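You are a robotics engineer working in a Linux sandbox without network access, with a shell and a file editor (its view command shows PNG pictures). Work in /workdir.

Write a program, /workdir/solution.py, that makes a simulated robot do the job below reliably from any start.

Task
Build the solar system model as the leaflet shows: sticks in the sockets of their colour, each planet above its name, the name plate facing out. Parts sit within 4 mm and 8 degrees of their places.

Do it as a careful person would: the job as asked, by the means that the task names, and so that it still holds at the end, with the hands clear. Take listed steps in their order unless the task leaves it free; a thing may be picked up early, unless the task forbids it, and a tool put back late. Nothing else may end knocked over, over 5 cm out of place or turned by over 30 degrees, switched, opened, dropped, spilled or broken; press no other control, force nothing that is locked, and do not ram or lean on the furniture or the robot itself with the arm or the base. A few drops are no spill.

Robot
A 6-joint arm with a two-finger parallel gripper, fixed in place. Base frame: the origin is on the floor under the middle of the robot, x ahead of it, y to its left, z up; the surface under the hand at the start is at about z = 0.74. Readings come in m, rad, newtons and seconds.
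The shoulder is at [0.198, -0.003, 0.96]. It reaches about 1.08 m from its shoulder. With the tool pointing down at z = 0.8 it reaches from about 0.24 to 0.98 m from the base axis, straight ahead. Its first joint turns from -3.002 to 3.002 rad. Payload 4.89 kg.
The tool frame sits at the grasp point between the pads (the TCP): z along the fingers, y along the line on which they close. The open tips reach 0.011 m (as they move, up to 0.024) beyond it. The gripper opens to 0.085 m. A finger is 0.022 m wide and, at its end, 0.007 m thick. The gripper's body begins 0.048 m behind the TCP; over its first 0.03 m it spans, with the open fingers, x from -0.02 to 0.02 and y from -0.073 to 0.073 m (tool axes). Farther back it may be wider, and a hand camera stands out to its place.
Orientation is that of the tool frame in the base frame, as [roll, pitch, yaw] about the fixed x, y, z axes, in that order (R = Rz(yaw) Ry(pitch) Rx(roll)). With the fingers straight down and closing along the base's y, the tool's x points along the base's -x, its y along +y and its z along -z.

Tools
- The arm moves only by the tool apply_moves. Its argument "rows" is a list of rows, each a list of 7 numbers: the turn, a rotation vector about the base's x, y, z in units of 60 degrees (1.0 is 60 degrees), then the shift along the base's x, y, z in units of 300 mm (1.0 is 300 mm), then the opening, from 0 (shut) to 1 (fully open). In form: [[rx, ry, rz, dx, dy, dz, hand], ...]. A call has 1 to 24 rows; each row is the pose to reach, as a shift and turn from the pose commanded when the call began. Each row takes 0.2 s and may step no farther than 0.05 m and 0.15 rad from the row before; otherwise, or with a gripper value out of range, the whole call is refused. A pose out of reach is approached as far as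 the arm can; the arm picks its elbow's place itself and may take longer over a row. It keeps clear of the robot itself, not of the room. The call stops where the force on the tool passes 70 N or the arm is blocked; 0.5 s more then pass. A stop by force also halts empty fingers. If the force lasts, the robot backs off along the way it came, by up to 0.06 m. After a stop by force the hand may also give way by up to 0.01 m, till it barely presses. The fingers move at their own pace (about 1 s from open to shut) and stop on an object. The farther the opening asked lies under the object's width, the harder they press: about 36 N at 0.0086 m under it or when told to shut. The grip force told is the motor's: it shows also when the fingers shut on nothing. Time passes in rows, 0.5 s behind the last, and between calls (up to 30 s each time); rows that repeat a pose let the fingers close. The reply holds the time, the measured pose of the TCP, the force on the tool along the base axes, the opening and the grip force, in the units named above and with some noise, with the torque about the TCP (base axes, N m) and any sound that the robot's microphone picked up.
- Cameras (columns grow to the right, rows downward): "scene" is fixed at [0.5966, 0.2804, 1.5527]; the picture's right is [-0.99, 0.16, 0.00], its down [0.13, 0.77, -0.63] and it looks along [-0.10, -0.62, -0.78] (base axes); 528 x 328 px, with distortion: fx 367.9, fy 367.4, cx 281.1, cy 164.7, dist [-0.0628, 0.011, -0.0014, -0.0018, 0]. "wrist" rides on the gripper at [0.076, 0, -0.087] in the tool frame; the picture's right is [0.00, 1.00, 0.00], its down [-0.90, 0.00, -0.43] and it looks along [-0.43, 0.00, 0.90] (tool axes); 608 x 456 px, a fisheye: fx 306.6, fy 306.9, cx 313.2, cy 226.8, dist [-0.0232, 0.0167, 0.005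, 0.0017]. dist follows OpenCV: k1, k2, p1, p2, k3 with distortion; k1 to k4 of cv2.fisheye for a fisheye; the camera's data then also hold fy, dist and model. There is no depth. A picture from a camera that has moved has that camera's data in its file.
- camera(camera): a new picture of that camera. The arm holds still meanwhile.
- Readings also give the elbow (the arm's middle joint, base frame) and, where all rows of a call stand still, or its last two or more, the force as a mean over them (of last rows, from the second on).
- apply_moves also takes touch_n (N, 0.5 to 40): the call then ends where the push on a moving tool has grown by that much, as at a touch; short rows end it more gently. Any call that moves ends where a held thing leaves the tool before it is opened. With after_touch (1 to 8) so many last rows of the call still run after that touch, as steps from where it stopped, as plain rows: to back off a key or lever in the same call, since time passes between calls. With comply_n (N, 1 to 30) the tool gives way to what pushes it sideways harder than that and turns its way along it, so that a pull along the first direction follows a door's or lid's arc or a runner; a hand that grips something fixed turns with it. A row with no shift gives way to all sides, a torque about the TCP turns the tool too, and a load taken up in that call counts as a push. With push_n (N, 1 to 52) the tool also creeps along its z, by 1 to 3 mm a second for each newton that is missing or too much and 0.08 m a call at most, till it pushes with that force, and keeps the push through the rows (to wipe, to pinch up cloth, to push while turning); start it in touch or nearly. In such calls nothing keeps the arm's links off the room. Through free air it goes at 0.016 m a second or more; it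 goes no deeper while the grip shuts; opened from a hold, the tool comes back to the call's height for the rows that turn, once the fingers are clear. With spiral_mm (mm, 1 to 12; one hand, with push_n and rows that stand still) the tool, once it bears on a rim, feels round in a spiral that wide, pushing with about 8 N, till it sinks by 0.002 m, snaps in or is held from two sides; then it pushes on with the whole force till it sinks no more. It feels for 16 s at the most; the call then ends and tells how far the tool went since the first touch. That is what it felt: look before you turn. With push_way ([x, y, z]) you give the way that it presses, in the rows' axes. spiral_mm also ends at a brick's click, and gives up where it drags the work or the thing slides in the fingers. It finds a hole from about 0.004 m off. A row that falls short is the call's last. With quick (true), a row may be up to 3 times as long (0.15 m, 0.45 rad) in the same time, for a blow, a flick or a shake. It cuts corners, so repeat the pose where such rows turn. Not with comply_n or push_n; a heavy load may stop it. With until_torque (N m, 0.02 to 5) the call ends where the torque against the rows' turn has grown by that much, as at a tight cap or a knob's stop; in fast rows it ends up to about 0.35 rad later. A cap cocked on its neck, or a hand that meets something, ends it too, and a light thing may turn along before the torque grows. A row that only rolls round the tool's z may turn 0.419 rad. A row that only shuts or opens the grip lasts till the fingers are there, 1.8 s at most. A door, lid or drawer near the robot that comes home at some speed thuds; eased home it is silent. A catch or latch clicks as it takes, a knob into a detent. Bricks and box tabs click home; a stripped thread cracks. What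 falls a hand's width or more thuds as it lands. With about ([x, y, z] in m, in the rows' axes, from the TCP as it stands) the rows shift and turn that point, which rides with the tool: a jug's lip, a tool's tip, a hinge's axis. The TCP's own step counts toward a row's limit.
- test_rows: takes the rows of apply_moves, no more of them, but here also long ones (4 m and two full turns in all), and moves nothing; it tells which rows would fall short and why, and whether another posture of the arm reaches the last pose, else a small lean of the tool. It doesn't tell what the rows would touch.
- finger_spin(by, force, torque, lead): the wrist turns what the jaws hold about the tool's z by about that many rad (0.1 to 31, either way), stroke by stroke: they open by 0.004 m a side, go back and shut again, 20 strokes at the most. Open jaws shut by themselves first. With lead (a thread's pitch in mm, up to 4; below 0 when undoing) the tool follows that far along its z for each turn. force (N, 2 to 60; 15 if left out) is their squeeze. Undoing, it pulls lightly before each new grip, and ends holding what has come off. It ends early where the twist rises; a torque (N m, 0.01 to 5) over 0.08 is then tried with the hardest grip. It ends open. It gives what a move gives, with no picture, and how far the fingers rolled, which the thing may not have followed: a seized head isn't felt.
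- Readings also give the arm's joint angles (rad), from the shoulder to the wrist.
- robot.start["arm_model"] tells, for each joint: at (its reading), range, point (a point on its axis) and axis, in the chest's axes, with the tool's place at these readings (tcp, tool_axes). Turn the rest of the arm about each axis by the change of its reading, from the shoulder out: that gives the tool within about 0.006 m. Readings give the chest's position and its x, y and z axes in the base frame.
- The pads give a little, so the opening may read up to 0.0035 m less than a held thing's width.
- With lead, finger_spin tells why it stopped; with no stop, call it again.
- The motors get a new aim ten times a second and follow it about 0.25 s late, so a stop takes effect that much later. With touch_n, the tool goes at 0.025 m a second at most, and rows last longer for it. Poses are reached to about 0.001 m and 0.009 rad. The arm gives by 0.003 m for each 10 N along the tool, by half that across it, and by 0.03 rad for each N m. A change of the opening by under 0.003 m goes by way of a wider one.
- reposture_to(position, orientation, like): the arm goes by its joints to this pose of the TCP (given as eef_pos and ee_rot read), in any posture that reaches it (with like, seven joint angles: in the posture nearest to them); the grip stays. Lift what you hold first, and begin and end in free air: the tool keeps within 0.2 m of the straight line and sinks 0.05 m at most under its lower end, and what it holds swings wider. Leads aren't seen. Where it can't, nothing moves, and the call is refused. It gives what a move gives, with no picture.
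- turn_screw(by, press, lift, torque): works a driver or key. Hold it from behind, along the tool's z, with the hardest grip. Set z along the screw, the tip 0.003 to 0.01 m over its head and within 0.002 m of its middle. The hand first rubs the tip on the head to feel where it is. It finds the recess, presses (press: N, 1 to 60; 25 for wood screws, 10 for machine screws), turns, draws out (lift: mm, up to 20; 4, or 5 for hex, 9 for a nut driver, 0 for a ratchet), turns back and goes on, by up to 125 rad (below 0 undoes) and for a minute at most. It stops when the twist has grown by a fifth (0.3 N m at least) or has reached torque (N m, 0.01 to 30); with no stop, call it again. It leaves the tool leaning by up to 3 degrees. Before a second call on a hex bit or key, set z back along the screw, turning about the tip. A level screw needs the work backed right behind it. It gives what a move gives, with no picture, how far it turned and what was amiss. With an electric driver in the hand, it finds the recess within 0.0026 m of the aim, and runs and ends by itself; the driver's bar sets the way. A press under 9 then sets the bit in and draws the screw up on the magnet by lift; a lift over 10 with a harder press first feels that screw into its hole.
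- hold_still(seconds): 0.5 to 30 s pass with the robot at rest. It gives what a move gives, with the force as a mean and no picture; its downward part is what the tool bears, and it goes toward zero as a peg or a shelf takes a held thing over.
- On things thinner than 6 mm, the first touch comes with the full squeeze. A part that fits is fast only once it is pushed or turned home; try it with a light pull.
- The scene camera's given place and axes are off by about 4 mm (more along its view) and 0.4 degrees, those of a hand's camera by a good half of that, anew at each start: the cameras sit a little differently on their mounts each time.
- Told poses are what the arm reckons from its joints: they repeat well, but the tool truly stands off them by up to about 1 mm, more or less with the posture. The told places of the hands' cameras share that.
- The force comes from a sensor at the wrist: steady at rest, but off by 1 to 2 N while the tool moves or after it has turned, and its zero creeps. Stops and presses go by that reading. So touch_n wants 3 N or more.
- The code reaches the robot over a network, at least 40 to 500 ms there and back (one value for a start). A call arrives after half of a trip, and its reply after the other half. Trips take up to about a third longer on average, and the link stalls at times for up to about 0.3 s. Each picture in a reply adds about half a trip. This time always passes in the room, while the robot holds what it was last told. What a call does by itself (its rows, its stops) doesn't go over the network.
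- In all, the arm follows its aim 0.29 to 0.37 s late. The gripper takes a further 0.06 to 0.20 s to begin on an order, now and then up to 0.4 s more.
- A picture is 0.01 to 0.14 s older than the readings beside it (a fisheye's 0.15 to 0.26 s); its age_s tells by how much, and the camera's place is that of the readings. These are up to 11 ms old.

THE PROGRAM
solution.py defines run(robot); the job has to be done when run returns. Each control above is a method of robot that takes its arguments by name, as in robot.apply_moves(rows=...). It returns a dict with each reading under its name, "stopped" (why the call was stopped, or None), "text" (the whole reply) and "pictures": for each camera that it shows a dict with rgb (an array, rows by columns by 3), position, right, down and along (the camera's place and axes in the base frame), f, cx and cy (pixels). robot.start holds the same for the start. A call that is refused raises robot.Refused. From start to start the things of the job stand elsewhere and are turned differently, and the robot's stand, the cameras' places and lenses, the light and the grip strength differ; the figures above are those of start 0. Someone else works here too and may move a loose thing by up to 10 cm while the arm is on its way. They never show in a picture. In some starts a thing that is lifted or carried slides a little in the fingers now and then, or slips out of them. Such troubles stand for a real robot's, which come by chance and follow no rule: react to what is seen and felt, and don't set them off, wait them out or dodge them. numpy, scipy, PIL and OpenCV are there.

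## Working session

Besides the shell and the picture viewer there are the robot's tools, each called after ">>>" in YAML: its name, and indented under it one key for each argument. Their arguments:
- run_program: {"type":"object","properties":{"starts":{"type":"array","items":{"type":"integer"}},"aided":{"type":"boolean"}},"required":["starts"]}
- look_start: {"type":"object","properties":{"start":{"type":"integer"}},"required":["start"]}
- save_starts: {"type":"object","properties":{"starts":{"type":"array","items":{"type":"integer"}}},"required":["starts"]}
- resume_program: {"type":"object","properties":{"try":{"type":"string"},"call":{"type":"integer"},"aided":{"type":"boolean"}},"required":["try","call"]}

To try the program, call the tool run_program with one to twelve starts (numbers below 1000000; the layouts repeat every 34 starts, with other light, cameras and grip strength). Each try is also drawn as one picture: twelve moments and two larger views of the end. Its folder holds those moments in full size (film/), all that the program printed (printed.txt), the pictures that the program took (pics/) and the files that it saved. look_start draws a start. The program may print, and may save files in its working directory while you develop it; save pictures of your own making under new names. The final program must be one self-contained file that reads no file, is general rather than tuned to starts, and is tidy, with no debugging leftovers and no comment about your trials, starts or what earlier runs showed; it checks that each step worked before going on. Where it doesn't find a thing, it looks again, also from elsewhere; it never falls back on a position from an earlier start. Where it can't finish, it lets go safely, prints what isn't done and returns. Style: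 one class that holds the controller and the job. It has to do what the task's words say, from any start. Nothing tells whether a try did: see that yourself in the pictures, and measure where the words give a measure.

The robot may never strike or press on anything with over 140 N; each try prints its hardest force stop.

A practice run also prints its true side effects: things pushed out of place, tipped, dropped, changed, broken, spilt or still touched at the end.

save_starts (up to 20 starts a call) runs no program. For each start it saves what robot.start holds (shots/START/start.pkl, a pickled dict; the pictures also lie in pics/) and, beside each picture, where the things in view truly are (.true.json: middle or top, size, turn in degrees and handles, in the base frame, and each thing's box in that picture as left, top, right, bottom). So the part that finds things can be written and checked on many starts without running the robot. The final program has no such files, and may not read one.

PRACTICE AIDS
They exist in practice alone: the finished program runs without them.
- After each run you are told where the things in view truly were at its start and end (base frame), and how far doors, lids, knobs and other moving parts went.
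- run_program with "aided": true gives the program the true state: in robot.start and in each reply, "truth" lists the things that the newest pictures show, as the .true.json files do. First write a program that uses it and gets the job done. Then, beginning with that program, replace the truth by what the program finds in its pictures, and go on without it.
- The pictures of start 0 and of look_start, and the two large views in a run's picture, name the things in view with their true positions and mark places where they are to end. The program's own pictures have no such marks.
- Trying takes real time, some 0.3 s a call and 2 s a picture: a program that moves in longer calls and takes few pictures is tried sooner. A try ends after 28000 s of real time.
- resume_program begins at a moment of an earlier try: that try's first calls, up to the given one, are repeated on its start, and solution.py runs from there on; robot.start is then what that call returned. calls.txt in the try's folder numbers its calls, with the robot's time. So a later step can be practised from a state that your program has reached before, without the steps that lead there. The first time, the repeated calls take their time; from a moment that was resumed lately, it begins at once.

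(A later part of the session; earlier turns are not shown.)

```bash
cd /workdir && cat src/70_hand.py
```

```text
    # ------------------------------------------------------------------ taking hold

    @staticmethod
    def grip_spots(part, axes):
        """Points of a part to have between the pads: rows of (point, how far the tips may pass it, whether it is near the top)."""
        along, _, axis = axes.T
        if part.kind == "stick":
            downs = [0.015] + [0.009, 0.003, *np.arange(0.023, part.half + 0.004, 0.008)] * int(abs(axis[2]) < 0.9)
            return [(part.centre + (part.half - down) * axis, min(0.018, 2 * part.half - 0.04), 0.005 < down < 0.02) for down in downs]
        if part.kind == "plate":
            others = [(part.centre + shift * along, 0.005, False) for shift in (0, 0.022, -0.022)]
            return [(part.centre + (part.half - 0.007) * axis, 0.005, True)] + others
        return [(part.centre - COLLAR_DROP * axis * (part.name == "Saturn"), 0.012 if part.kind == "ball" else 0.006, True)]

    def gripping_boxes(self, width, gap):
        """The room that the hand takes while it shuts from this gap to this width."""
        return np.vstack([self.hand_boxes(width), self.hand_boxes(gap)[:8]])

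    def grip_sides(self, part, axes):
        """The directions along which the pads meet a part squarely, each with the part's width that way."""
        def both_ways(direction, width):
            direction = self.unit(direction * [1, 1, abs(direction[2]) > 0.12])
            return [(direction, width), (-direction, width)] if abs(direction[2]) < 0.5 else []

        if part.kind == "plate":
            return [side for direction, width in zip(axes.T, PLATE) for side in both_ways(direction, width)]
        width = 2 * (COLLAR_RADIUS if part.name == "Saturn" else part.radius)
        level = [self.spin(np.arctan2(axes[1, 2], axes[0, 2]) + np.radians(angle))[:, 1] for angle in range(0, 360, 15)]
        sides = [(direction, width) for direction in level if self.rolls(part) or abs(axes[:, 2] @ direction) < 0.15]
        return sides + (both_ways(axes[:, 2], 2 * part.half) if part.kind == "stick" and part.half < 0.037 else [])

    @staticmethod
    def rolls(part):
        """Whether a part is round enough to roll any way."""
        return part.kind == "ball" and part.name != "Saturn"

    def ends_of_grip(self, part, tool, inner, tips, near_top):
        """What can be done with a part whose axes in the hand are these: rows of (cost, upward, direct).

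        Upward is the direction in the hand that will point up, and direct means straight to the part's place.
        Tips are the corners of a finger tip, from the part's centre. Only a grip near the top can stand a part up."""
        def lean(upward):
            pitch = np.arctan2(-upward[0], -upward[2])
            return abs(pitch) if PITCHES[0] - 0.03 < pitch < PITCHES[-1] + 0.03 and abs(upward[1]) < 0.3 else np.inf

        axis = inner[:, 2]
        if part.kind != "ball" or part.axes[2, 2] > 0.999:
            ends = [(lean(axis), axis, True), (4 + lean(axis), axis, False)] if near_top else []
            if part.kind == "stick":
                flat = self.unit(np.cross(axis, [0, 1, 0]) if abs(axis[1]) < 0.3 else tool[2] * [1, 0, 1])
                ends += [(9 + 3 * lean(side), side, False) for side in (flat, -flat)]
            elif part.kind == "plate":
                ends += [(9 + 3 * lean(face), face, False) for face in (inner[:, 1], -inner[:, 1])]
            return [end for end in ends if end[0] < np.inf]
        pitches = np.linspace(PITCHES[0], PITCHES[-1], 96)
        upwards = np.column_stack([-np.sin(pitches), 0 * pitches, -np.cos(pitches)])
        tilts = np.arccos(np.clip(upwards @ axis, -1, 1))
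        upright = tilts < 0.6 * np.arcsin(FLAT_RADIUS / part.radius)
        on_cup = ~upright & self.rolls(part)
        hole_hidden, tips_too_low = tilts < 1.3, (upwards @ tips.T).min(1) < 0.0012 - part.radius
        costs = np.where(upright, 8 * tilts, 3 + 4 * tilts) + np.where(on_cup, 10 * hole_hidden, 99 * tips_too_low) + 0.5 * np.abs(pitches)
        return [(costs.min(), upwards[costs.argmin()], False)]

    def grips(self, part):
        """The ways to take hold of a part, as options."""
        options = []
        for axes in [part.axes] + [part.axes * [1, -1, -1]] * (part.kind in ("stick", "ring")):
            for across, width in self.grip_sides(part, axes):
                boxes = {gap: self.gripping_boxes(width, gap) for gap in (width + 0.012, width + 0.006)}
                heading, sag = np.arctan2(-across[0], across[1]), abs(across[2]) * (width / 2 + 0.012)
                roll = self.swing(self.spin(heading)[:, 1], across)
                for number, (spot, deepest, near_top) in enumerate(self.grip_spots(part, axes)):
                    spot = spot - across * ((spot - part.centre) @ across)
                    extra = 0.5 * (width > 0.06) + bool(number) * (0.3 + 10 * np.linalg.norm(spot - part.centre))
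                    for pitch in PITCHES if near_top else PITCHES[::2]:
                        tool = roll @ self.downward(heading, pitch)
                        for aside, depth, penalty in self.pad_spots(part, spot - sag * UP, deepest, pitch):
                            position = spot - tool @ [aside, 0, self.finger_reach(width) - depth]
                            tips = (spot - part.centre) @ tool + [(edge - aside, 0, depth) for edge in (-PAD_HALF, PAD_HALF)]
                            for cost, upward, direct in self.ends_of_grip(part, tool, tool.T @ axes, tips, near_top):
                                held = Bag(part=part, centre=(part.centre - position) @ tool, axes=tool.T @ axes, width=width,
                                           spot=(spot - position) @ tool, upward=upward, direct=direct)
                                cost += abs(pitch) + penalty + extra
                                options += [Bag(position=position, axes=tool, boxes=boxes[gap], gap=gap, held=held, cost=cost + 0.7 * rank)
                                            for rank, gap in enumerate(boxes)]
        return options

    def pad_spots(self, part, spot, deepest, pitch):
        """Where on the pads a point can be taken with the tips above the ground: rows of (from the middle, from the tip, cost)."""
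        height, slope = spot[2] - self.ground(spot) - 0.0012, abs(np.sin(pitch)) + 1e-9
        from_edge = PAD_HALF if part.kind == "ball" else np.clip(height / (2 * slope), 0, PAD_HALF)
        aside, most = np.sign(pitch) * (PAD_HALF - from_edge), min(deepest, (height - from_edge * slope) / np.cos(pitch))
        if most > 0.005:
            return [(aside, most, 0.0), (aside, 0.004, 0.8)] + [(aside, (most + 0.004) / 2, 0.3)] * int(most > 0.01)
        return [(aside, most, 0.0)] if most > (0.0035 if part.kind == "ball" else 0.0003) else []

    def usable_grips(self, part, grips):
        """The grips, best first, that clear the table and let the hand get to the part's place too."""
        spheres = self.obstacles(part.name)
        for grip in self.ranked(grips, spheres):
            if self.headroom(grip.position, grip.axes, grip.boxes) > 0.001:
                if not grip.held.direct or next(self.ranked(self.seat_options(grip.held), spheres), None):
                    yield grip

    def strokes(self, part, spheres):
        """Pushes on the end of a lying stick that bring it more into the open: rows of (gain, end, direction of the stick, stroke)."""
        around = spheres[spheres[:, 2] + spheres[:, 3] > part.centre[2]]

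        def room(a, b):
            return (np.linalg.norm(np.linspace(a, b, 12)[:, None, :2] - around[:, :2], axis=2) - around[:, 3]).min(1)

        strokes = []
        for axis in (part.axes[:, 2], -part.axes[:, 2]):
            end, far, along = part.centre - part.half * axis, part.centre + part.half * axis, self.unit(axis * [1, 1, 0])
            before = room(end, far)
            for angle, length in product((-0.6, -0.3, 0, 0.3, 0.6), (0.025, 0.04, 0.06)):
                stroke = length * self.spin(angle) @ along
                new_far = end + along * (stroke @ along + np.sqrt(4 * part.half ** 2 - (length * np.sin(angle)) ** 2))
                after = room(end + stroke, new_far)
                free = min(after.min(), room(far, new_far).min()) > min(before.min(), part.radius) - 0.003
                if free and self.inside("table", np.array([end + stroke, new_far])).min() > 0.03:
                    strokes.append((min(after.max(), 0.05) - before.max(), end, along, stroke))
        return [stroke for stroke in strokes if stroke[0] > 0.008]

    def nudge(self, part):
        """Pushes a lying stick into the open with the shut fingers. Tells whether there was a way to."""
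        spheres, boxes, options = self.obstacles(part.name), self.hand_boxes(0), []
        for gain, end, along, stroke in self.strokes(part, spheres) if part.kind == "stick" and abs(part.axes[2, 2]) < 0.3 else []:
            for quarter, share in product(range(4), (-1, -0.5, 0, 0.5, 1)):
                axes = self.downward(np.arctan2(along[1], along[0]) + quarter * np.pi / 2)
                deep, wide = (0.0075, PAD_HALF) if quarter % 2 else (PAD_HALF, 0.0075)
                position = end - (deep + 0.005) * along + share * (wide - 0.001) * np.cross(UP, along)
                position[2] = max(self.ground(end) + 0.002, end[2] - part.radius) + self.finger_reach(0)
                way = np.linspace(position, position + stroke, 7)
                if all(self.clearance(spot, axes, boxes, spheres) > 0.001 and self.headroom(spot, axes, boxes) > 0.001 for spot in way):
                    options.append(Bag(position=position, axes=axes, gap=0, boxes=boxes, cost=abs(share) - 200 * gain, stroke=stroke))
        option = self.go_over(self.ranked(options, spheres, ample=0.003), 0.03)
        if option is None:
            return False
        self.note("nudge", part.name, option.position, option.stroke, option.room)
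        if self.slide(option.position, step=0.004, rest=1, touch_n=4):
            self.slide(option.position + option.stroke, step=0.003, touch_n=4)
            part.centre = part.centre + 0.7 * (self.position - option.position)
            self.slide(self.position - 0.003 * self.unit(option.stroke))
        self.slide(self.position + 0.03 * UP, step=0.008)
        return True

    def overhangs(self, other, part):
        """Whether the other part would be lifted along with this one."""
        upper, lower = self.part_spheres(other)[:, None], self.part_spheres(part)
        apart = np.linalg.norm(upper[..., :2] - lower[:, :2], axis=2) - upper[..., 3] - lower[:, 3]
        return other.kind != "stick" and ((apart < -0.003) & (upper[..., 2] > lower[:, 2] + lower[:, 3])).any()

    def blockers(self, part):
        """The fewest parts that have to go before this one can be taken, the last in the leaflet first."""
        near = [other for other in self.parts
                if other is not part and other.centre is not None and np.linalg.norm(other.centre - part.centre) < 0.3]
        grips, choices = self.grips(part), [(0, [])]
        if not any(self.usable_grips(part, grips)):
            fixed = self.obstacles(*(other.name for other in self.parts))
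            grips = [grip for grip in grips if not grip.held.direct and self.headroom(grip.position, grip.axes, grip.boxes) > 0.001]
            choices = [(grip.cost, [other for other in near if self.room(grip, self.part_spheres(other)) < 0.003])
                       for grip in islice(self.ranked(grips, fixed), 0, 1500, 3)] or choices

        def with_load(others):
            names = {other.name for other in near if self.overhangs(other, part)} | {other.name for other in others}
            for other in self.parts:
                if other.done and self.support(other) and self.support(other).name in names:
                    names.add(other.name)
            return [other for other in reversed(self.parts) if other.name in names]

        return with_load(min(choices, key=lambda choice: choice[0] + 5 * len(with_load(choice[1])))[1])

    def level_axes(self):
        """The tool's axes with its lean taken out."""
        return self.swing(self.axes[:, 2], -UP) @ self.axes

    def measure_below(self, part):
        """Measures the part under the open hand. Gives it as it lies now, or None if it is not where it was."""
        view = self.look()
        turn = (1e-3,) * 3 if part.kind == "ball" else (0.01, 0.01, 0.03)
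        fitted = self.fit_part(part, [view], (0.003, 0.003, 0.0002), turn, 0.006)
        shift = np.linalg.norm(fitted.centre - part.centre)
        self.note("  hover", fitted.centre, fitted.centre - part.centre, fitted.axes[:, 2], fitted.share, fitted.contrast)
        if not (self.is_glimpsed if part.views else self.is_seen)(fitted) or shift > 0.004:
            return None
        return self.fit_part(part, part.views + [view] * 2, (0.002,) * 3, turn, 0.002) if part.views and shift < 0.002 else fitted

    def reach_down(self, position, axes, to_ground):
        """Lowers the open hand to a grip; for a thin part, until the finger tips feel the ground. Tells whether it got there."""
        self.slide(np.append(position[:2], self.position[2]), axes)
        if self.slide(position + 0.004 * to_ground * UP, axes, step=0.005, touch_n=6) and to_ground:
            if not self.slide(position - 0.003 * UP, axes, step=0.0007, touch_n=3):
                self.note("  ground", self.position - position, self.reading["wrist_force"])
                self.slide(self.position + 0.0004 * UP, axes)
        self.note("  at grip", self.position - position, self.reading["wrist_force"])
        return self.position[2] < position[2] + 0.002

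    def pick(self, part):
        """Takes hold of a part and lifts it clear. Tells whether it is in the hand."""
        grip = self.go_over(self.usable_grips(part, self.grips(part)), 0.034 + (part.radius if part.kind == "ball" else 0.018))
        if grip is None:
            return False
        self.note("grip", part.name, grip.position, self.lean_and_heading(grip.position, grip.axes), "room", grip.room, "gap", grip.gap, "direct", grip.held.direct, grip.held.upward)
        fitted = self.measure_below(part)
        if fitted is None:
            return False
        change = fitted.axes @ part.axes.T
        spot = grip.position + grip.axes @ grip.held.spot
        position = grip.position + fitted.centre + change @ (spot - part.centre) - spot
        axes = self.spin(self.turn_vector(change)[2]) @ grip.axes
        inner = axes.T @ change @ grip.axes @ grip.held.axes
        part.centre, part.axes = fitted.centre, fitted.axes
        if self.reach_down(position, axes, spot[2] - self.ground(spot) < 0.007):
            self.set_opening(0)
            self.note("  shut", self.reading["finger_gap"], self.reading["wrist_force"])
            if max(grip.held.width - 0.004, 0.002) < self.reading["finger_gap"] < grip.held.width + 0.002:
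                self.held = self.squared(self.altered(grip.held, centre=(part.centre - self.position) @ self.axes, axes=inner))
            else:
                self.set_opening(grip.gap)
        part.views, part.kept = [], False
        self.slide(self.position + 0.025 * UP, step=0.008)
        return self.still_holding()

    def squared(self, held):
        """How a part sits once the pads have centred it and turned it flat against them."""
        if held.part.kind != "ball":
            lever, axis = (held.centre - held.spot) @ held.axes, held.axes[:, 2]
            if held.part.kind == "plate" or abs(axis[1]) > 0.7:
                axis = held.axes[:, np.abs(held.axes[1]).argmax()]
            held.axes = self.swing(axis, self.unit(axis * ([0, 1, 0] if abs(axis[1]) > 0.7 else [1, 0, 1]))) @ held.axes
            held.centre = held.spot + held.axes @ lever
        held.centre[1] = 0.0
        return held

    def is_held(self, part):
        return self.held is not None and self.held.part is part

    def in_hand(self):
        """The held part, with its pose brought up to date."""
        part = self.held.part
        part.centre, part.axes = self.position + self.axes @ self.held.centre, self.axes @ self.held.axes
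        return part

    def still_holding(self):
        if self.held is not None and self.reading["finger_gap"] < max(self.held.width - 0.006, 0.0015):
            self.note("lost", self.in_hand().name, self.position)
            self.lose()
        return self.held is not None

    def lose(self):
        """Notes that the held part has left the hand, to lie somewhere under it."""
        part = self.in_hand()
        part.centre[2] = self.ground(part.centre) + part.radius
        self.held = None

    def measure_held(self, view):
        """Measures how the held part sits between the fingers now; it may have slid down. Tells whether it was seen there."""
        part, held, fits = self.in_hand(), self.held, []
        turn = (1e-3,) * 3 if part.kind == "ball" else (0.008, 0.02, 0.005)
        pivot = self.position + self.axes @ held.spot
        for slid in (0, 0.006, 0.012, 0.018, 0.024, -0.006):
            guess = self.altered(part, centre=part.centre - slid * UP)
            fitted = self.fit_part(guess, [view], (0.0005, 0.0006, 0.003), turn, 0.004, self.level_axes(), pivot)
            fits.append((fitted.share + fitted.contrast - 0.12 * bool(slid), fitted))
        fitted = max(fits, key=lambda fit: fit[0])[1]
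        self.note("  held", (fitted.centre - part.centre) @ self.axes, self.turn_vector(fitted.axes @ part.axes.T) @ self.axes, fitted.share, fitted.contrast)
        if fitted.share + fitted.contrast < 0.65:
            return False
        held.centre, held.axes = (fitted.centre - self.position) @ self.axes, self.axes.T @ fitted.axes
        return True

    # ------------------------------------------------------------------ putting down

    def support(self, part):
        """The part that this one rests on in the model; None for the base."""
        kind = dict(ball="stick", ring="ball").get(part.kind)
        return next((other for other in self.parts if other.kind == kind and other.seat == part.seat), None)

    def seat(self, part):
        """Where a part belongs, and how far it sinks from where it may first touch."""
        base, under = self.things["base"], self.support(part)
        if part.kind == "stick":
            return self.place_in(base, self.socket_spot(part.seat, SOCKET_FLOOR_Z + part.half)), RIM_Z - SOCKET_FLOOR_Z
        if part.kind == "plate":
            return self.place_in(base, [0, SLOT_Y, SOCKET_FLOOR_Z + part.half]), SLOT_Z - SOCKET_FLOOR_Z
        if part.kind == "ring":
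            return under.centre, 0.012
        depth = BALLS[part.name][2]
        return under.centre + under.half * under.axes[:, 2] + (part.half - depth) * UP, depth

    def carrying_pose(self, held, centre, axes):
        """The tool's pose nearest to these axes that has the held part upright at this place."""
        if held.part.kind == "plate":
            axes = self.spin(self.things["base"][2]) @ held.axes.T
        else:
            axes = self.swing(axes @ held.axes[:, 2], UP) @ axes
        return centre - axes @ held.centre, axes

    def seat_options(self, held):
        centre = self.seat(held.part)[0]
        boxes = self.gripping_boxes(held.width, held.width + 0.008)
        headings = [0] if held.part.kind == "plate" else np.radians(np.arange(0, 360, 15))
        pitch = np.arctan2(-held.axes[0, 2], -held.axes[2, 2])
        poses = [self.carrying_pose(held, centre, self.downward(heading, pitch)) for heading in headings]
        return [Bag(position=position, axes=axes, gap=0, boxes=boxes, cost=0) for position, axes in poses]

    def measure_support(self, part, view):
        """Measures the base and what the part is to rest on. Tells whether they are where they were."""
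        fit = self.fit([view], lambda x, eye: self.thing_outline("base", x, eye), self.things["base"],
                       [0.002, 0.002, 0.01, 0.0001], 0.003, self.part_spheres(self.in_hand()))
        self.note("  base", fit.values - self.things["base"], fit.share)
        under = self.support(part)
        if under is None:
            if fit.share > 0.5:
                self.move_thing("base", fit.values)
            return fit.share > 0.5
        fitted = self.fit_seated(under, [view])
        self.note("  support", fitted.centre - under.centre, fitted.axes[:, 2], fitted.share, fitted.contrast)
        if self.is_seen(fitted):
            under.centre, under.axes = fitted.centre, fitted.axes
        return self.is_seen(fitted)

    def fit_seated(self, part, views):
        """Fits a part that sits in the model, where a stick may lean a little in its socket."""
        if part.kind == "stick":
            return self.fit_part(part, views, (0.0007, 0.0007, 0.0002), (0.02, 0.02, 1e-3), pivot=part.centre - part.half * part.axes[:, 2])
        return self.fit_part(part, views, (0.002, 0.002, 0.0005), (1e-3,) * 3 if part.kind == "ball" else (0.03,) * 3)

    def press_home(self, position, axes, entry):
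        """Lowers the held part into its place, trying beside it where it meets a rim. Tells whether it went in."""
        for aim in position + TRIALS @ self.level_axes()[:, :2].T:
            self.slide(np.append(aim[:2], self.position[2]), axes, step=0.005, rest=1)
            if self.position[2] > aim[2] + entry + 0.008:
                self.slide(aim + (entry + 0.003) * UP, axes, step=0.005, touch_n=5)
            self.note("  over", self.position - position - entry * UP, self.turn_vector(self.axes @ axes.T))
            self.slide(aim - 0.004 * UP, axes, step=0.002, touch_n=4)
            self.note("  touch", self.position - position, self.reading["wrist_force"])
            before, left = np.inf, self.position[2] - position[2]
            while self.still_holding() and 0.0015 < left < before - 0.0015:
                self.follow([(self.position, self.axes)], rest=6, push_n=8, push_way=[0, 0, -1])
                self.note("  push", self.position - position, self.reading["wrist_force"])
                before, left = left, self.position[2] - position[2]
            if not self.still_holding():
                return False
            if left < entry - 0.004:
                self.slide(self.position + 0.0005 * UP)
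                return True
            self.slide(self.position + 0.005 * UP, axes)
        return False

    def let_go(self):
        """Opens the hand a little and lifts it off the part."""
        part, width = self.in_hand(), self.held.width
        self.held = None
        self.set_opening(width + 0.008)
        top = self.part_spheres(part)[:, 2:].sum(1).max()
        self.slide(np.append(self.position[:2], max(top + 0.05, self.position[2] + 0.02)), step=0.012, rest=2)

    def insert(self, part):
        """Puts the held part in its place and lets go. Tells whether that was done."""
        for _ in range(2):
            entry = self.seat(part)[1]
            rise = entry + 0.022 + dict(stick=0.018 + 0.5 * part.half + part.radius, ball=part.radius, ring=0.01, plate=0)[part.kind]
            option = self.go_over(self.ranked(self.seat_options(self.held), self.obstacles()), rise)
            if option is None or not self.still_holding():
                return False
            self.note("seat", part.name, option.position, self.lean_and_heading(option.position, option.axes), "room", option.room)
            view = self.look()
            if not self.measure_held(view):
                return False
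            if self.measure_support(part, view):
                position, axes = self.carrying_pose(self.held, self.seat(part)[0], self.axes)
                if self.press_home(position, axes, entry):
                    self.let_go()
                    return True
                self.slide(position + rise * UP, axes, step=0.01)
            else:
                self.look_again()
            if not self.still_holding():
                return False
        return False

    def free_spots(self, height):
        """Places so high over the bare table with room all round, near the hand and well within reach, each with a cost."""
        places = self.plane(self.things["table"], 30, 0.02, TABLE_Z + height).reshape(-1, 3)
        places = places[self.inside("table", places) > 0.08]
        spheres = np.vstack([self.part_spheres(part) for part in self.parts if part.centre is not None and part is not self.held.part])
        room = (np.linalg.norm(places[:, None, :2] - spheres[:, :2], axis=2) - spheres[:, 3]).min(1)
        for name in self.things.keys() - {"table"}:
            room = np.minimum(room, -self.inside(name, places) + 0.025 * (name in ("rack", "tray")))
        reach = np.linalg.norm(places[:, :2] - self.arm.hub[:2], axis=1)
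        cost = (30 * np.maximum(0.09 - room, 0) + 10 * np.maximum(np.abs(reach - 0.58) - 0.17, 0) + 100 * (room < 0.05)
                + 1.5 * np.linalg.norm(places[:, :2] - self.position[:2], axis=1))
        spots = []
        for _ in range(5):
            spots.append((places[cost.argmin()], cost.min()))
            cost[np.linalg.norm(places - spots[-1][0], axis=1) < 0.06] = np.inf
        return spots

    def leaves_handy(self, option):
        """Whether the held part, if let go at this pose, can be taken again nearly as well as with nothing around it."""
        part = self.altered(self.held.part, centre=option.position + option.axes @ self.held.centre, axes=option.axes @ self.held.axes)
        if part.kind == "ball":
            part.axes = self.settled(part, part.axes[:, 2])
        grips = self.grips(part)
        least = min((grip.cost for grip in grips), default=0)
        return any(self.usable_grips(part, [grip for grip in grips if grip.cost < least + 0.6]))

    def free_cups(self):
        """The held ball's places on the empty cups of the rack, each with a cost."""
        ball, spheres = self.held.part, self.obstacles(*self.things)
        rooms = [(centre, (np.linalg.norm(spheres[:, :3] - centre, axis=1) - spheres[:, 3]).min(initial=1.0)) for centre in self.on_cups(ball)]
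        return [(centre, 20 * max(0.09 - room, 0) + 1000 * (centre[2] - CUP_Z - ball.radius))
                for centre, room in rooms if room > ball.radius + 0.012]

    def set_down(self, use_cups):
        """Stands the held part on a free place, turned as its grip was meant for; a ball that would roll goes on a cup."""
        held, options = self.held, []
        tool = self.downward(0, np.arctan2(-held.upward[0], -held.upward[2]))
        tool = self.swing(tool @ held.upward, UP) @ tool
        boxes = self.gripping_boxes(held.width, held.width + 0.008)
        unsteady = self.rolls(held.part) and self.settled(held.part, tool @ held.axes[:, 2])[2, 2] < 0.999
        cups = self.free_cups() if use_cups and unsteady else []
        for centre, cost in cups or self.free_spots(self.height_of(held.part, tool @ held.axes)):
            for heading in np.radians(np.arange(0, 360, 20)):
                axes = self.spin(heading) @ tool
                options.append(Bag(position=centre - axes @ held.centre, axes=axes, gap=0, boxes=boxes, cost=cost))
        options = list(islice(self.ranked(options, self.obstacles(), 0.001 if cups else 0.005, 0.03), 60))
        option = self.go_over(filter(self.leaves_handy, options), 0.02) or self.held and self.go_over(options, 0.02)
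        if option is None:
            return False
        self.note("set down", held.part.name, bool(cups), option.position, self.lean_and_heading(option.position, option.axes), option.room, tool @ held.axes[:, 2])
        lowest = option.position - min(0.006, self.headroom(option.position, option.axes, boxes) - 0.001) * UP
        untouched = self.slide(lowest + 0.01 * UP, step=0.004, touch_n=4) and self.slide(lowest, step=0.001, touch_n=3)
        self.note("  down", self.position - option.position, self.reading["wrist_force"], untouched)
        if not self.still_holding() or cups and untouched:
            return False
        self.let_go()
        return True
```

```bash
cd /workdir && cat src/90_job.py src/65_study.py
```

```text
    # ------------------------------------------------------------------ the job

    def move_thing(self, name, pose):
        """Notes a thing's new pose, and that the parts which it carries went with it."""
        old, self.things[name] = self.things[name], pose
        for part in self.parts:
            if part.done if name == "base" else part.kept and (part.kind == "ring") == (name == "tray"):
                part.centre = self.place_in(pose, (part.centre - [old[0], old[1], old[3]]) @ self.spin(old[2]))
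                part.axes = self.spin(pose[2] - old[2]) @ part.axes

    def follow_thing(self, name, views):
        """Looks for a thing near where it was, and notes its new pose if it has moved."""
        old = self.things[name]
        if self.find_thing(name, views, old, 0.15, old[2] + np.radians(np.arange(-40, 41, 4))):
            new, self.things[name] = self.things[name], old
            if np.linalg.norm((new - old)[:3] * [1, 1, 0.1]) > 0.002:
                self.move_thing(name, new)

    def look_again(self):
        """Goes over the table again and notes what has been moved. Gives the pictures."""
        views = self.overview()
        for name in ("base", "rack", "tray"):
            self.follow_thing(name, views)
        for part in self.parts:
            if part.kind == "ball" and not part.done and not self.is_held(part):
                if part.centre is None or not self.is_seen(self.fit_part(part, views, (0.002, 0.002, 0.001))):
                    self.find_part(part, views, self.things["table"], 0.62)
        return views

    def look_around(self, spot):
        """Pictures of a spot from three sides, from just above everything."""
        return [self.look() for heading in self.bearing(spot) + np.radians([-120, 0, 120])
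                if self.travel(np.append(spot[:2], 0.97), self.downward(heading))]

    def find_again(self, part):
        """Looks for a part that is not where it was thought to be, near there first."""
        last = self.things["base"] if part.centre is None else part.centre
        views = self.look_around(last) + self.look_again()
        if part.kept and self.is_seen(self.fit_part(part, views, (0.002, 0.002, 0.0005), (0.03,) * 3)):
            return True
        part.kept = False
        if self.find_part(part, views, last, 0.2, 0.4) or self.find_part(part, views, self.things["table"], 0.62):
            return True
        part.centre, part.not_at = None, []
        return False

    def is_in_place(self, part, views):
        """Whether a part is seen to sit in its place, in these views or else in new ones from other sides."""
        heading = self.lean_and_heading(self.position, self.axes)[1]
        seated = self.altered(part, centre=self.seat(part)[0], axes=self.spin(self.things["base"][2]), done=True)
        for side in (None, 90, -90, 180):
            if side is not None:
                views = [self.look_at(seated, heading + np.radians([side, side - 30, side + 30]), 0.2, 0.65)]
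            if any(views):
                fitted = self.fit_seated(seated, views)
                self.note("check", part.name, fitted.centre - seated.centre, fitted.axes[:, 2], fitted.share, fitted.contrast)
                if self.is_seen(fitted) and np.linalg.norm(fitted.centre - seated.centre) < 0.004 and fitted.axes[2, 2] > np.cos(0.12):
                    part.centre, part.axes = fitted.centre, fitted.axes
                    return True
        return False

    def install(self, part):
        """Brings one part to its place, turning it upright on the table first where it needs that."""
        known, failures = part.centre is not None, 0
        for _ in range(24):
            if part.done or failures > 8 or self.reading["clock"] > TIME_LIMIT:
                return
            if not known and not self.find_again(part):
                failures += 2
                continue
            known = (part.kept and part.kind != "plate" or self.study(part)) and self.clear_way(part) and self.pick(part)
            if not known:
                failures += 1
            elif self.held.direct and self.insert(part):
                part.done = known = self.is_in_place(part, [self.look()])
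                failures += 1
            elif self.still_holding():
                failures += self.held.direct
                part.doubted = self.held.direct and not part.doubted
                known = self.put_aside()
            else:
                known = False
                part.done = np.linalg.norm((part.centre - self.seat(part)[0])[:2]) < 0.008 and self.is_in_place(part, [])

    def clear_way(self, part):
        """Makes room for the hand: pushes a lying stick into the open or stands other parts aside. Tells whether it is still seen."""
        for _ in range(3):
            if any(self.usable_grips(part, self.grips(part))) or not self.nudge(part):
                break
            if not self.study(part):
                return False
        blockers = self.blockers(part)
        for other in blockers:
            self.note("clear away", other.name)
            if not ((other.done or other.kept or self.study(other)) and self.pick(other)):
                return False
            other.done = False
            if not self.put_aside():
                self.find_again(other)
        return not blockers or self.study(part)

    def put_aside(self):
        """Frees the hand by standing the held part on the table. Tells whether it was put down rather than lost."""
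        for use_cups in (True, False, False):
            if self.still_holding() and self.set_down(use_cups):
                return True
            if not self.still_holding():
                return False
            self.rise()
        raise RuntimeError(f"there is no way to put down the {self.held.part.name}")

    def rise(self):
        self.slide(np.append(self.position[:2], max(self.position[2], OVERVIEW_Z)), step=0.03)

    def inspect(self):
        """Looks the model over from four sides and notes the parts that no longer sit in their places."""
        centre, views = self.place_in(self.things["base"], [0, 0, 0.95]), []
        for heading in self.bearing(centre) + np.radians([-135, -45, 45, 135]):
            axes = self.downward(heading, 0.15)
            if self.travel(centre - 0.1 * self.spin(heading)[:, 0], axes):
                views.append(self.look())
        self.follow_thing("base", views or [self.view_from_above(centre)])
        for part in reversed(self.parts):
            hidden = part.kind == "stick" and any(other.done and self.support(other) is part for other in self.parts)
            if part.done and not hidden:
                part.done = self.is_in_place(part, views)

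    def next_part(self, given_up):
        """The first part of the leaflet that is still missing and has its place ready."""
        ready = (part for part in self.parts if self.support(part) is None or self.support(part).done)
        return next((part for part in ready if not part.done and part.name not in given_up), None)

    def assemble(self):
        views = self.survey() or self.survey()
        if views is None:
            raise RuntimeError("the kit was not found on the table")
        self.parts = self.list_parts()
        for part in self.parts:
            if part.centre is None:
                self.find_part(part, views, self.things["table"], 0.62)
        for _ in range(3):
            given_up = set()
            while part := self.next_part(given_up):
                self.install(part)
                if not part.done:
                    given_up.add(part.name)
            self.inspect()
            if all(part.done for part in self.parts):
                return

    def build(self):
        """Does the job, leaves the hand empty and high, and tells what is not done."""
        for step in (self.assemble, self.put_aside, self.rise):
            try:
                step()
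            except (RuntimeError, self.robot.Refused) as trouble:
                print(f"Stopped: {trouble}")
        missing = [part.name for part in self.parts if not part.done] if self.parts else ["the whole model"]
        print("Not done: " + ", ".join(missing) if missing else "The model is complete.")

    def note(self, *what):
        pass

    @staticmethod
    def is_seen(fitted):
        return fitted.share > 0.35 and fitted.contrast > 0.05 and fitted.share + fitted.contrast > 0.7

    def is_glimpsed(self, fitted):
        """Whether a fit at least hints at the part, as it may in the hand's shadow."""
        return self.is_seen(fitted) or fitted.share > 0.25 and fitted.contrast > 0.12

    def look_at(self, part, headings, pitch, slant):
        """A close picture of a part, which lies at this slant from the fingers' direction; None if there is no room."""
        others, options = self.obstacles(part.name), []
        boxes = self.hand_boxes(FULL_GAP)
        for rank, distance in enumerate((0.165, 0.19, 0.22, 0.26, 0.31)):
            for heading in headings:
                for cost, tilt in ((0, pitch), (1.5, pitch - 0.25), (2, pitch + 0.2)):
                    axes = self.downward(heading, tilt)
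                    eye = part.centre - distance * axes @ [-np.sin(slant), 0, np.cos(slant)]
                    option = Bag(position=eye - axes @ CAMERA, axes=axes, gap=FULL_GAP, boxes=boxes, cost=cost + 0.4 * rank)
                    if self.headroom(option.position, axes, boxes) > 0.018 and self.in_sight(eye, part.centre[None], others)[0]:
                        options.append(option)
        return self.go_over(self.ranked(options, self.obstacles(), 0.012, 0.02), 0) and self.look()

    def refit(self, part, views, reach):
        """Brings a ball's pose up to date from the views. Gives the fit, and whether the ball's top is known."""
        shift = (0.005, 0.005, 0.002 if len(views) == 1 else 0.004)
        fitted = self.fit_part(part, views, shift, reach=reach)
        for _ in range(3 if part.name == "Saturn" else 1):
            axis, sure = self.ball_axis(fitted, views)
            fitted.axes = self.settled(part, axis)
            fitted = self.fit_part(fitted, views, shift, reach=0.004)
        self.note("  refit", part.name, len(views), fitted.centre, fitted.axes[:, 2], sure, fitted.share, fitted.contrast)
        if self.is_glimpsed(fitted):
            part.centre, part.axes = fitted.centre, fitted.axes
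        return fitted, sure

    def settled(self, part, axis):
        """The axes of a ball that is left with its top this way: it drops on to its flat foot if that is nearly down."""
        return self.swing(UP, UP if axis[2] > part.half / part.radius else axis)

    def carve(self, part, views):
        """A copy of the part, posed along the space that all the views show in its colour."""
        step, size = 0.0025, max(part.half, part.radius)
        points = np.array([self.plane(part.centre, int(size / step) + 10, step, z) for z in TABLE_Z + np.arange(0.001, 0.03 + 2 * size, step)])
        total, weights = 0.4 * np.log(0.1), 0.4
        for view in views:
            pixels = self.project(view, points.reshape(len(points), -1, 3))
            weight = self.sample(self.unexplained(view, part).free, pixels)
            total, weights = total + weight * np.log(0.05 + self.sample(self.likeness(view, part.colour), pixels)), weights + weight
        solid = np.exp(total / weights).reshape(points.shape[:3]) * (points[..., 2] > self.ground(points))
        inside = solid >= 0.5 * solid.max()
        lumps = ndimage.label(ndimage.binary_dilation(inside, iterations=3))[0][inside]
        spots = points[inside][lumps == np.bincount(lumps).argmax()]
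        thin, _, long = np.linalg.eigh((spots - spots.mean(0)).T @ (spots - spots.mean(0)))[1].T
        axes = dict(stick=(thin, np.cross(long, thin), long), ring=(long, np.cross(thin, long), thin))
        axes = np.column_stack(axes.get(part.kind, (long, thin, np.cross(long, thin))))
        return self.altered(part, centre=np.percentile(spots @ axes, [3, 97], axis=0).mean(0) @ axes.T, axes=axes)

    def footed(self, part):
        """A steep stick, slid along itself until its foot is on the ground; any other part as it is."""
        axis = part.axes[:, 2] * np.sign(part.axes[2, 2])
        if part.kind != "stick" or axis[2] < 0.8:
            return part
        foot = part.centre - part.half * axis
        return self.altered(part, centre=part.centre - axis * (foot[2] - self.ground(foot) - 0.001) / axis[2])

    def study_ball(self, part, views):
        """Adds pictures from the sides until it is plain where the ball's hole is. Tells whether the ball is seen."""
        fitted = self.refit(part, views, 0.008)[0]
        if not self.is_glimpsed(fitted) and self.find_part(part, views, part.centre, 0.12):
            fitted = self.refit(part, views, 0.005)[0]
        if self.is_glimpsed(fitted):
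            for view in self.side_views(part, part.axes[:, 2] * (-1 if part.name in BANDED and part.axes[2, 2] > 0 else 1)):
                views.append(view)
                fitted, sure = self.refit(part, views, 0.004)
                if sure and self.is_seen(fitted) or not self.is_glimpsed(fitted):
                    break
        return self.is_seen(fitted)

    def study_shape(self, part, views):
        """Adds pictures from all sides and fits a stick, the ring or the plate to them. Tells whether it is seen."""
        views += self.side_views(part, part.axes[:, 1] + 0.5 * part.axes[:, 0])
        guesses = [part, self.fit_part(part, views[:1], (0.005, 0.005, 0.001), (0.01, 0.01, 0.1), 0.008), self.carve(part, views)]
        fits = [self.fit_part(self.footed(guess), views, (0.004,) * 3, (0.1,) * 3, reach)
                for guess, reach in zip(guesses, (0.003, 0.003, 0.007))]
        self.note("  shape", part.name, len(views), *[f"{f.centre} {f.axes[:, 2]} {f.share:.2f} {f.contrast:.2f} |" for f in fits])
        fitted = max(fits, key=lambda fit: fit.share + fit.contrast)
        fitted = self.fit_part(fitted, views, (0.002,) * 3, (0.05,) * 3, 0.002)
        if self.is_seen(fitted):
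            part.centre, part.axes = fitted.centre, self.plate_axes(fitted, views) if part.kind == "plate" else fitted.axes
        return self.is_seen(fitted)

    def side_views(self, part, toward):
        """Pictures of a part from four sides, where there is room; the first looks this way unless that is steep."""
        first = np.arctan2(toward[1], toward[0]) if np.hypot(*toward[:2]) > 0.5 else self.lean_and_heading(self.position, self.axes)[1]
        return filter(None, (self.look_at(part, first + np.radians([side, side - 20, side + 20]), 0.35, 0.65) for side in (0, 90, 180, 270)))

    def study(self, part):
        """Looks at a part from above and from the sides to tell exactly how it lies. Tells whether it is there."""
        expected, ball = part.centre, part.kind == "ball"
        views = [self.look_at(part, np.radians(np.arange(0, 360, 30)), 0, 0.3 if ball else 0.5) or self.view_from_above(expected)]
        if (self.study_ball if ball else self.study_shape)(part, views):
            part.views = views
            return True
        part.not_at = part.not_at[-4:] + [expected, part.centre]
        return False
```

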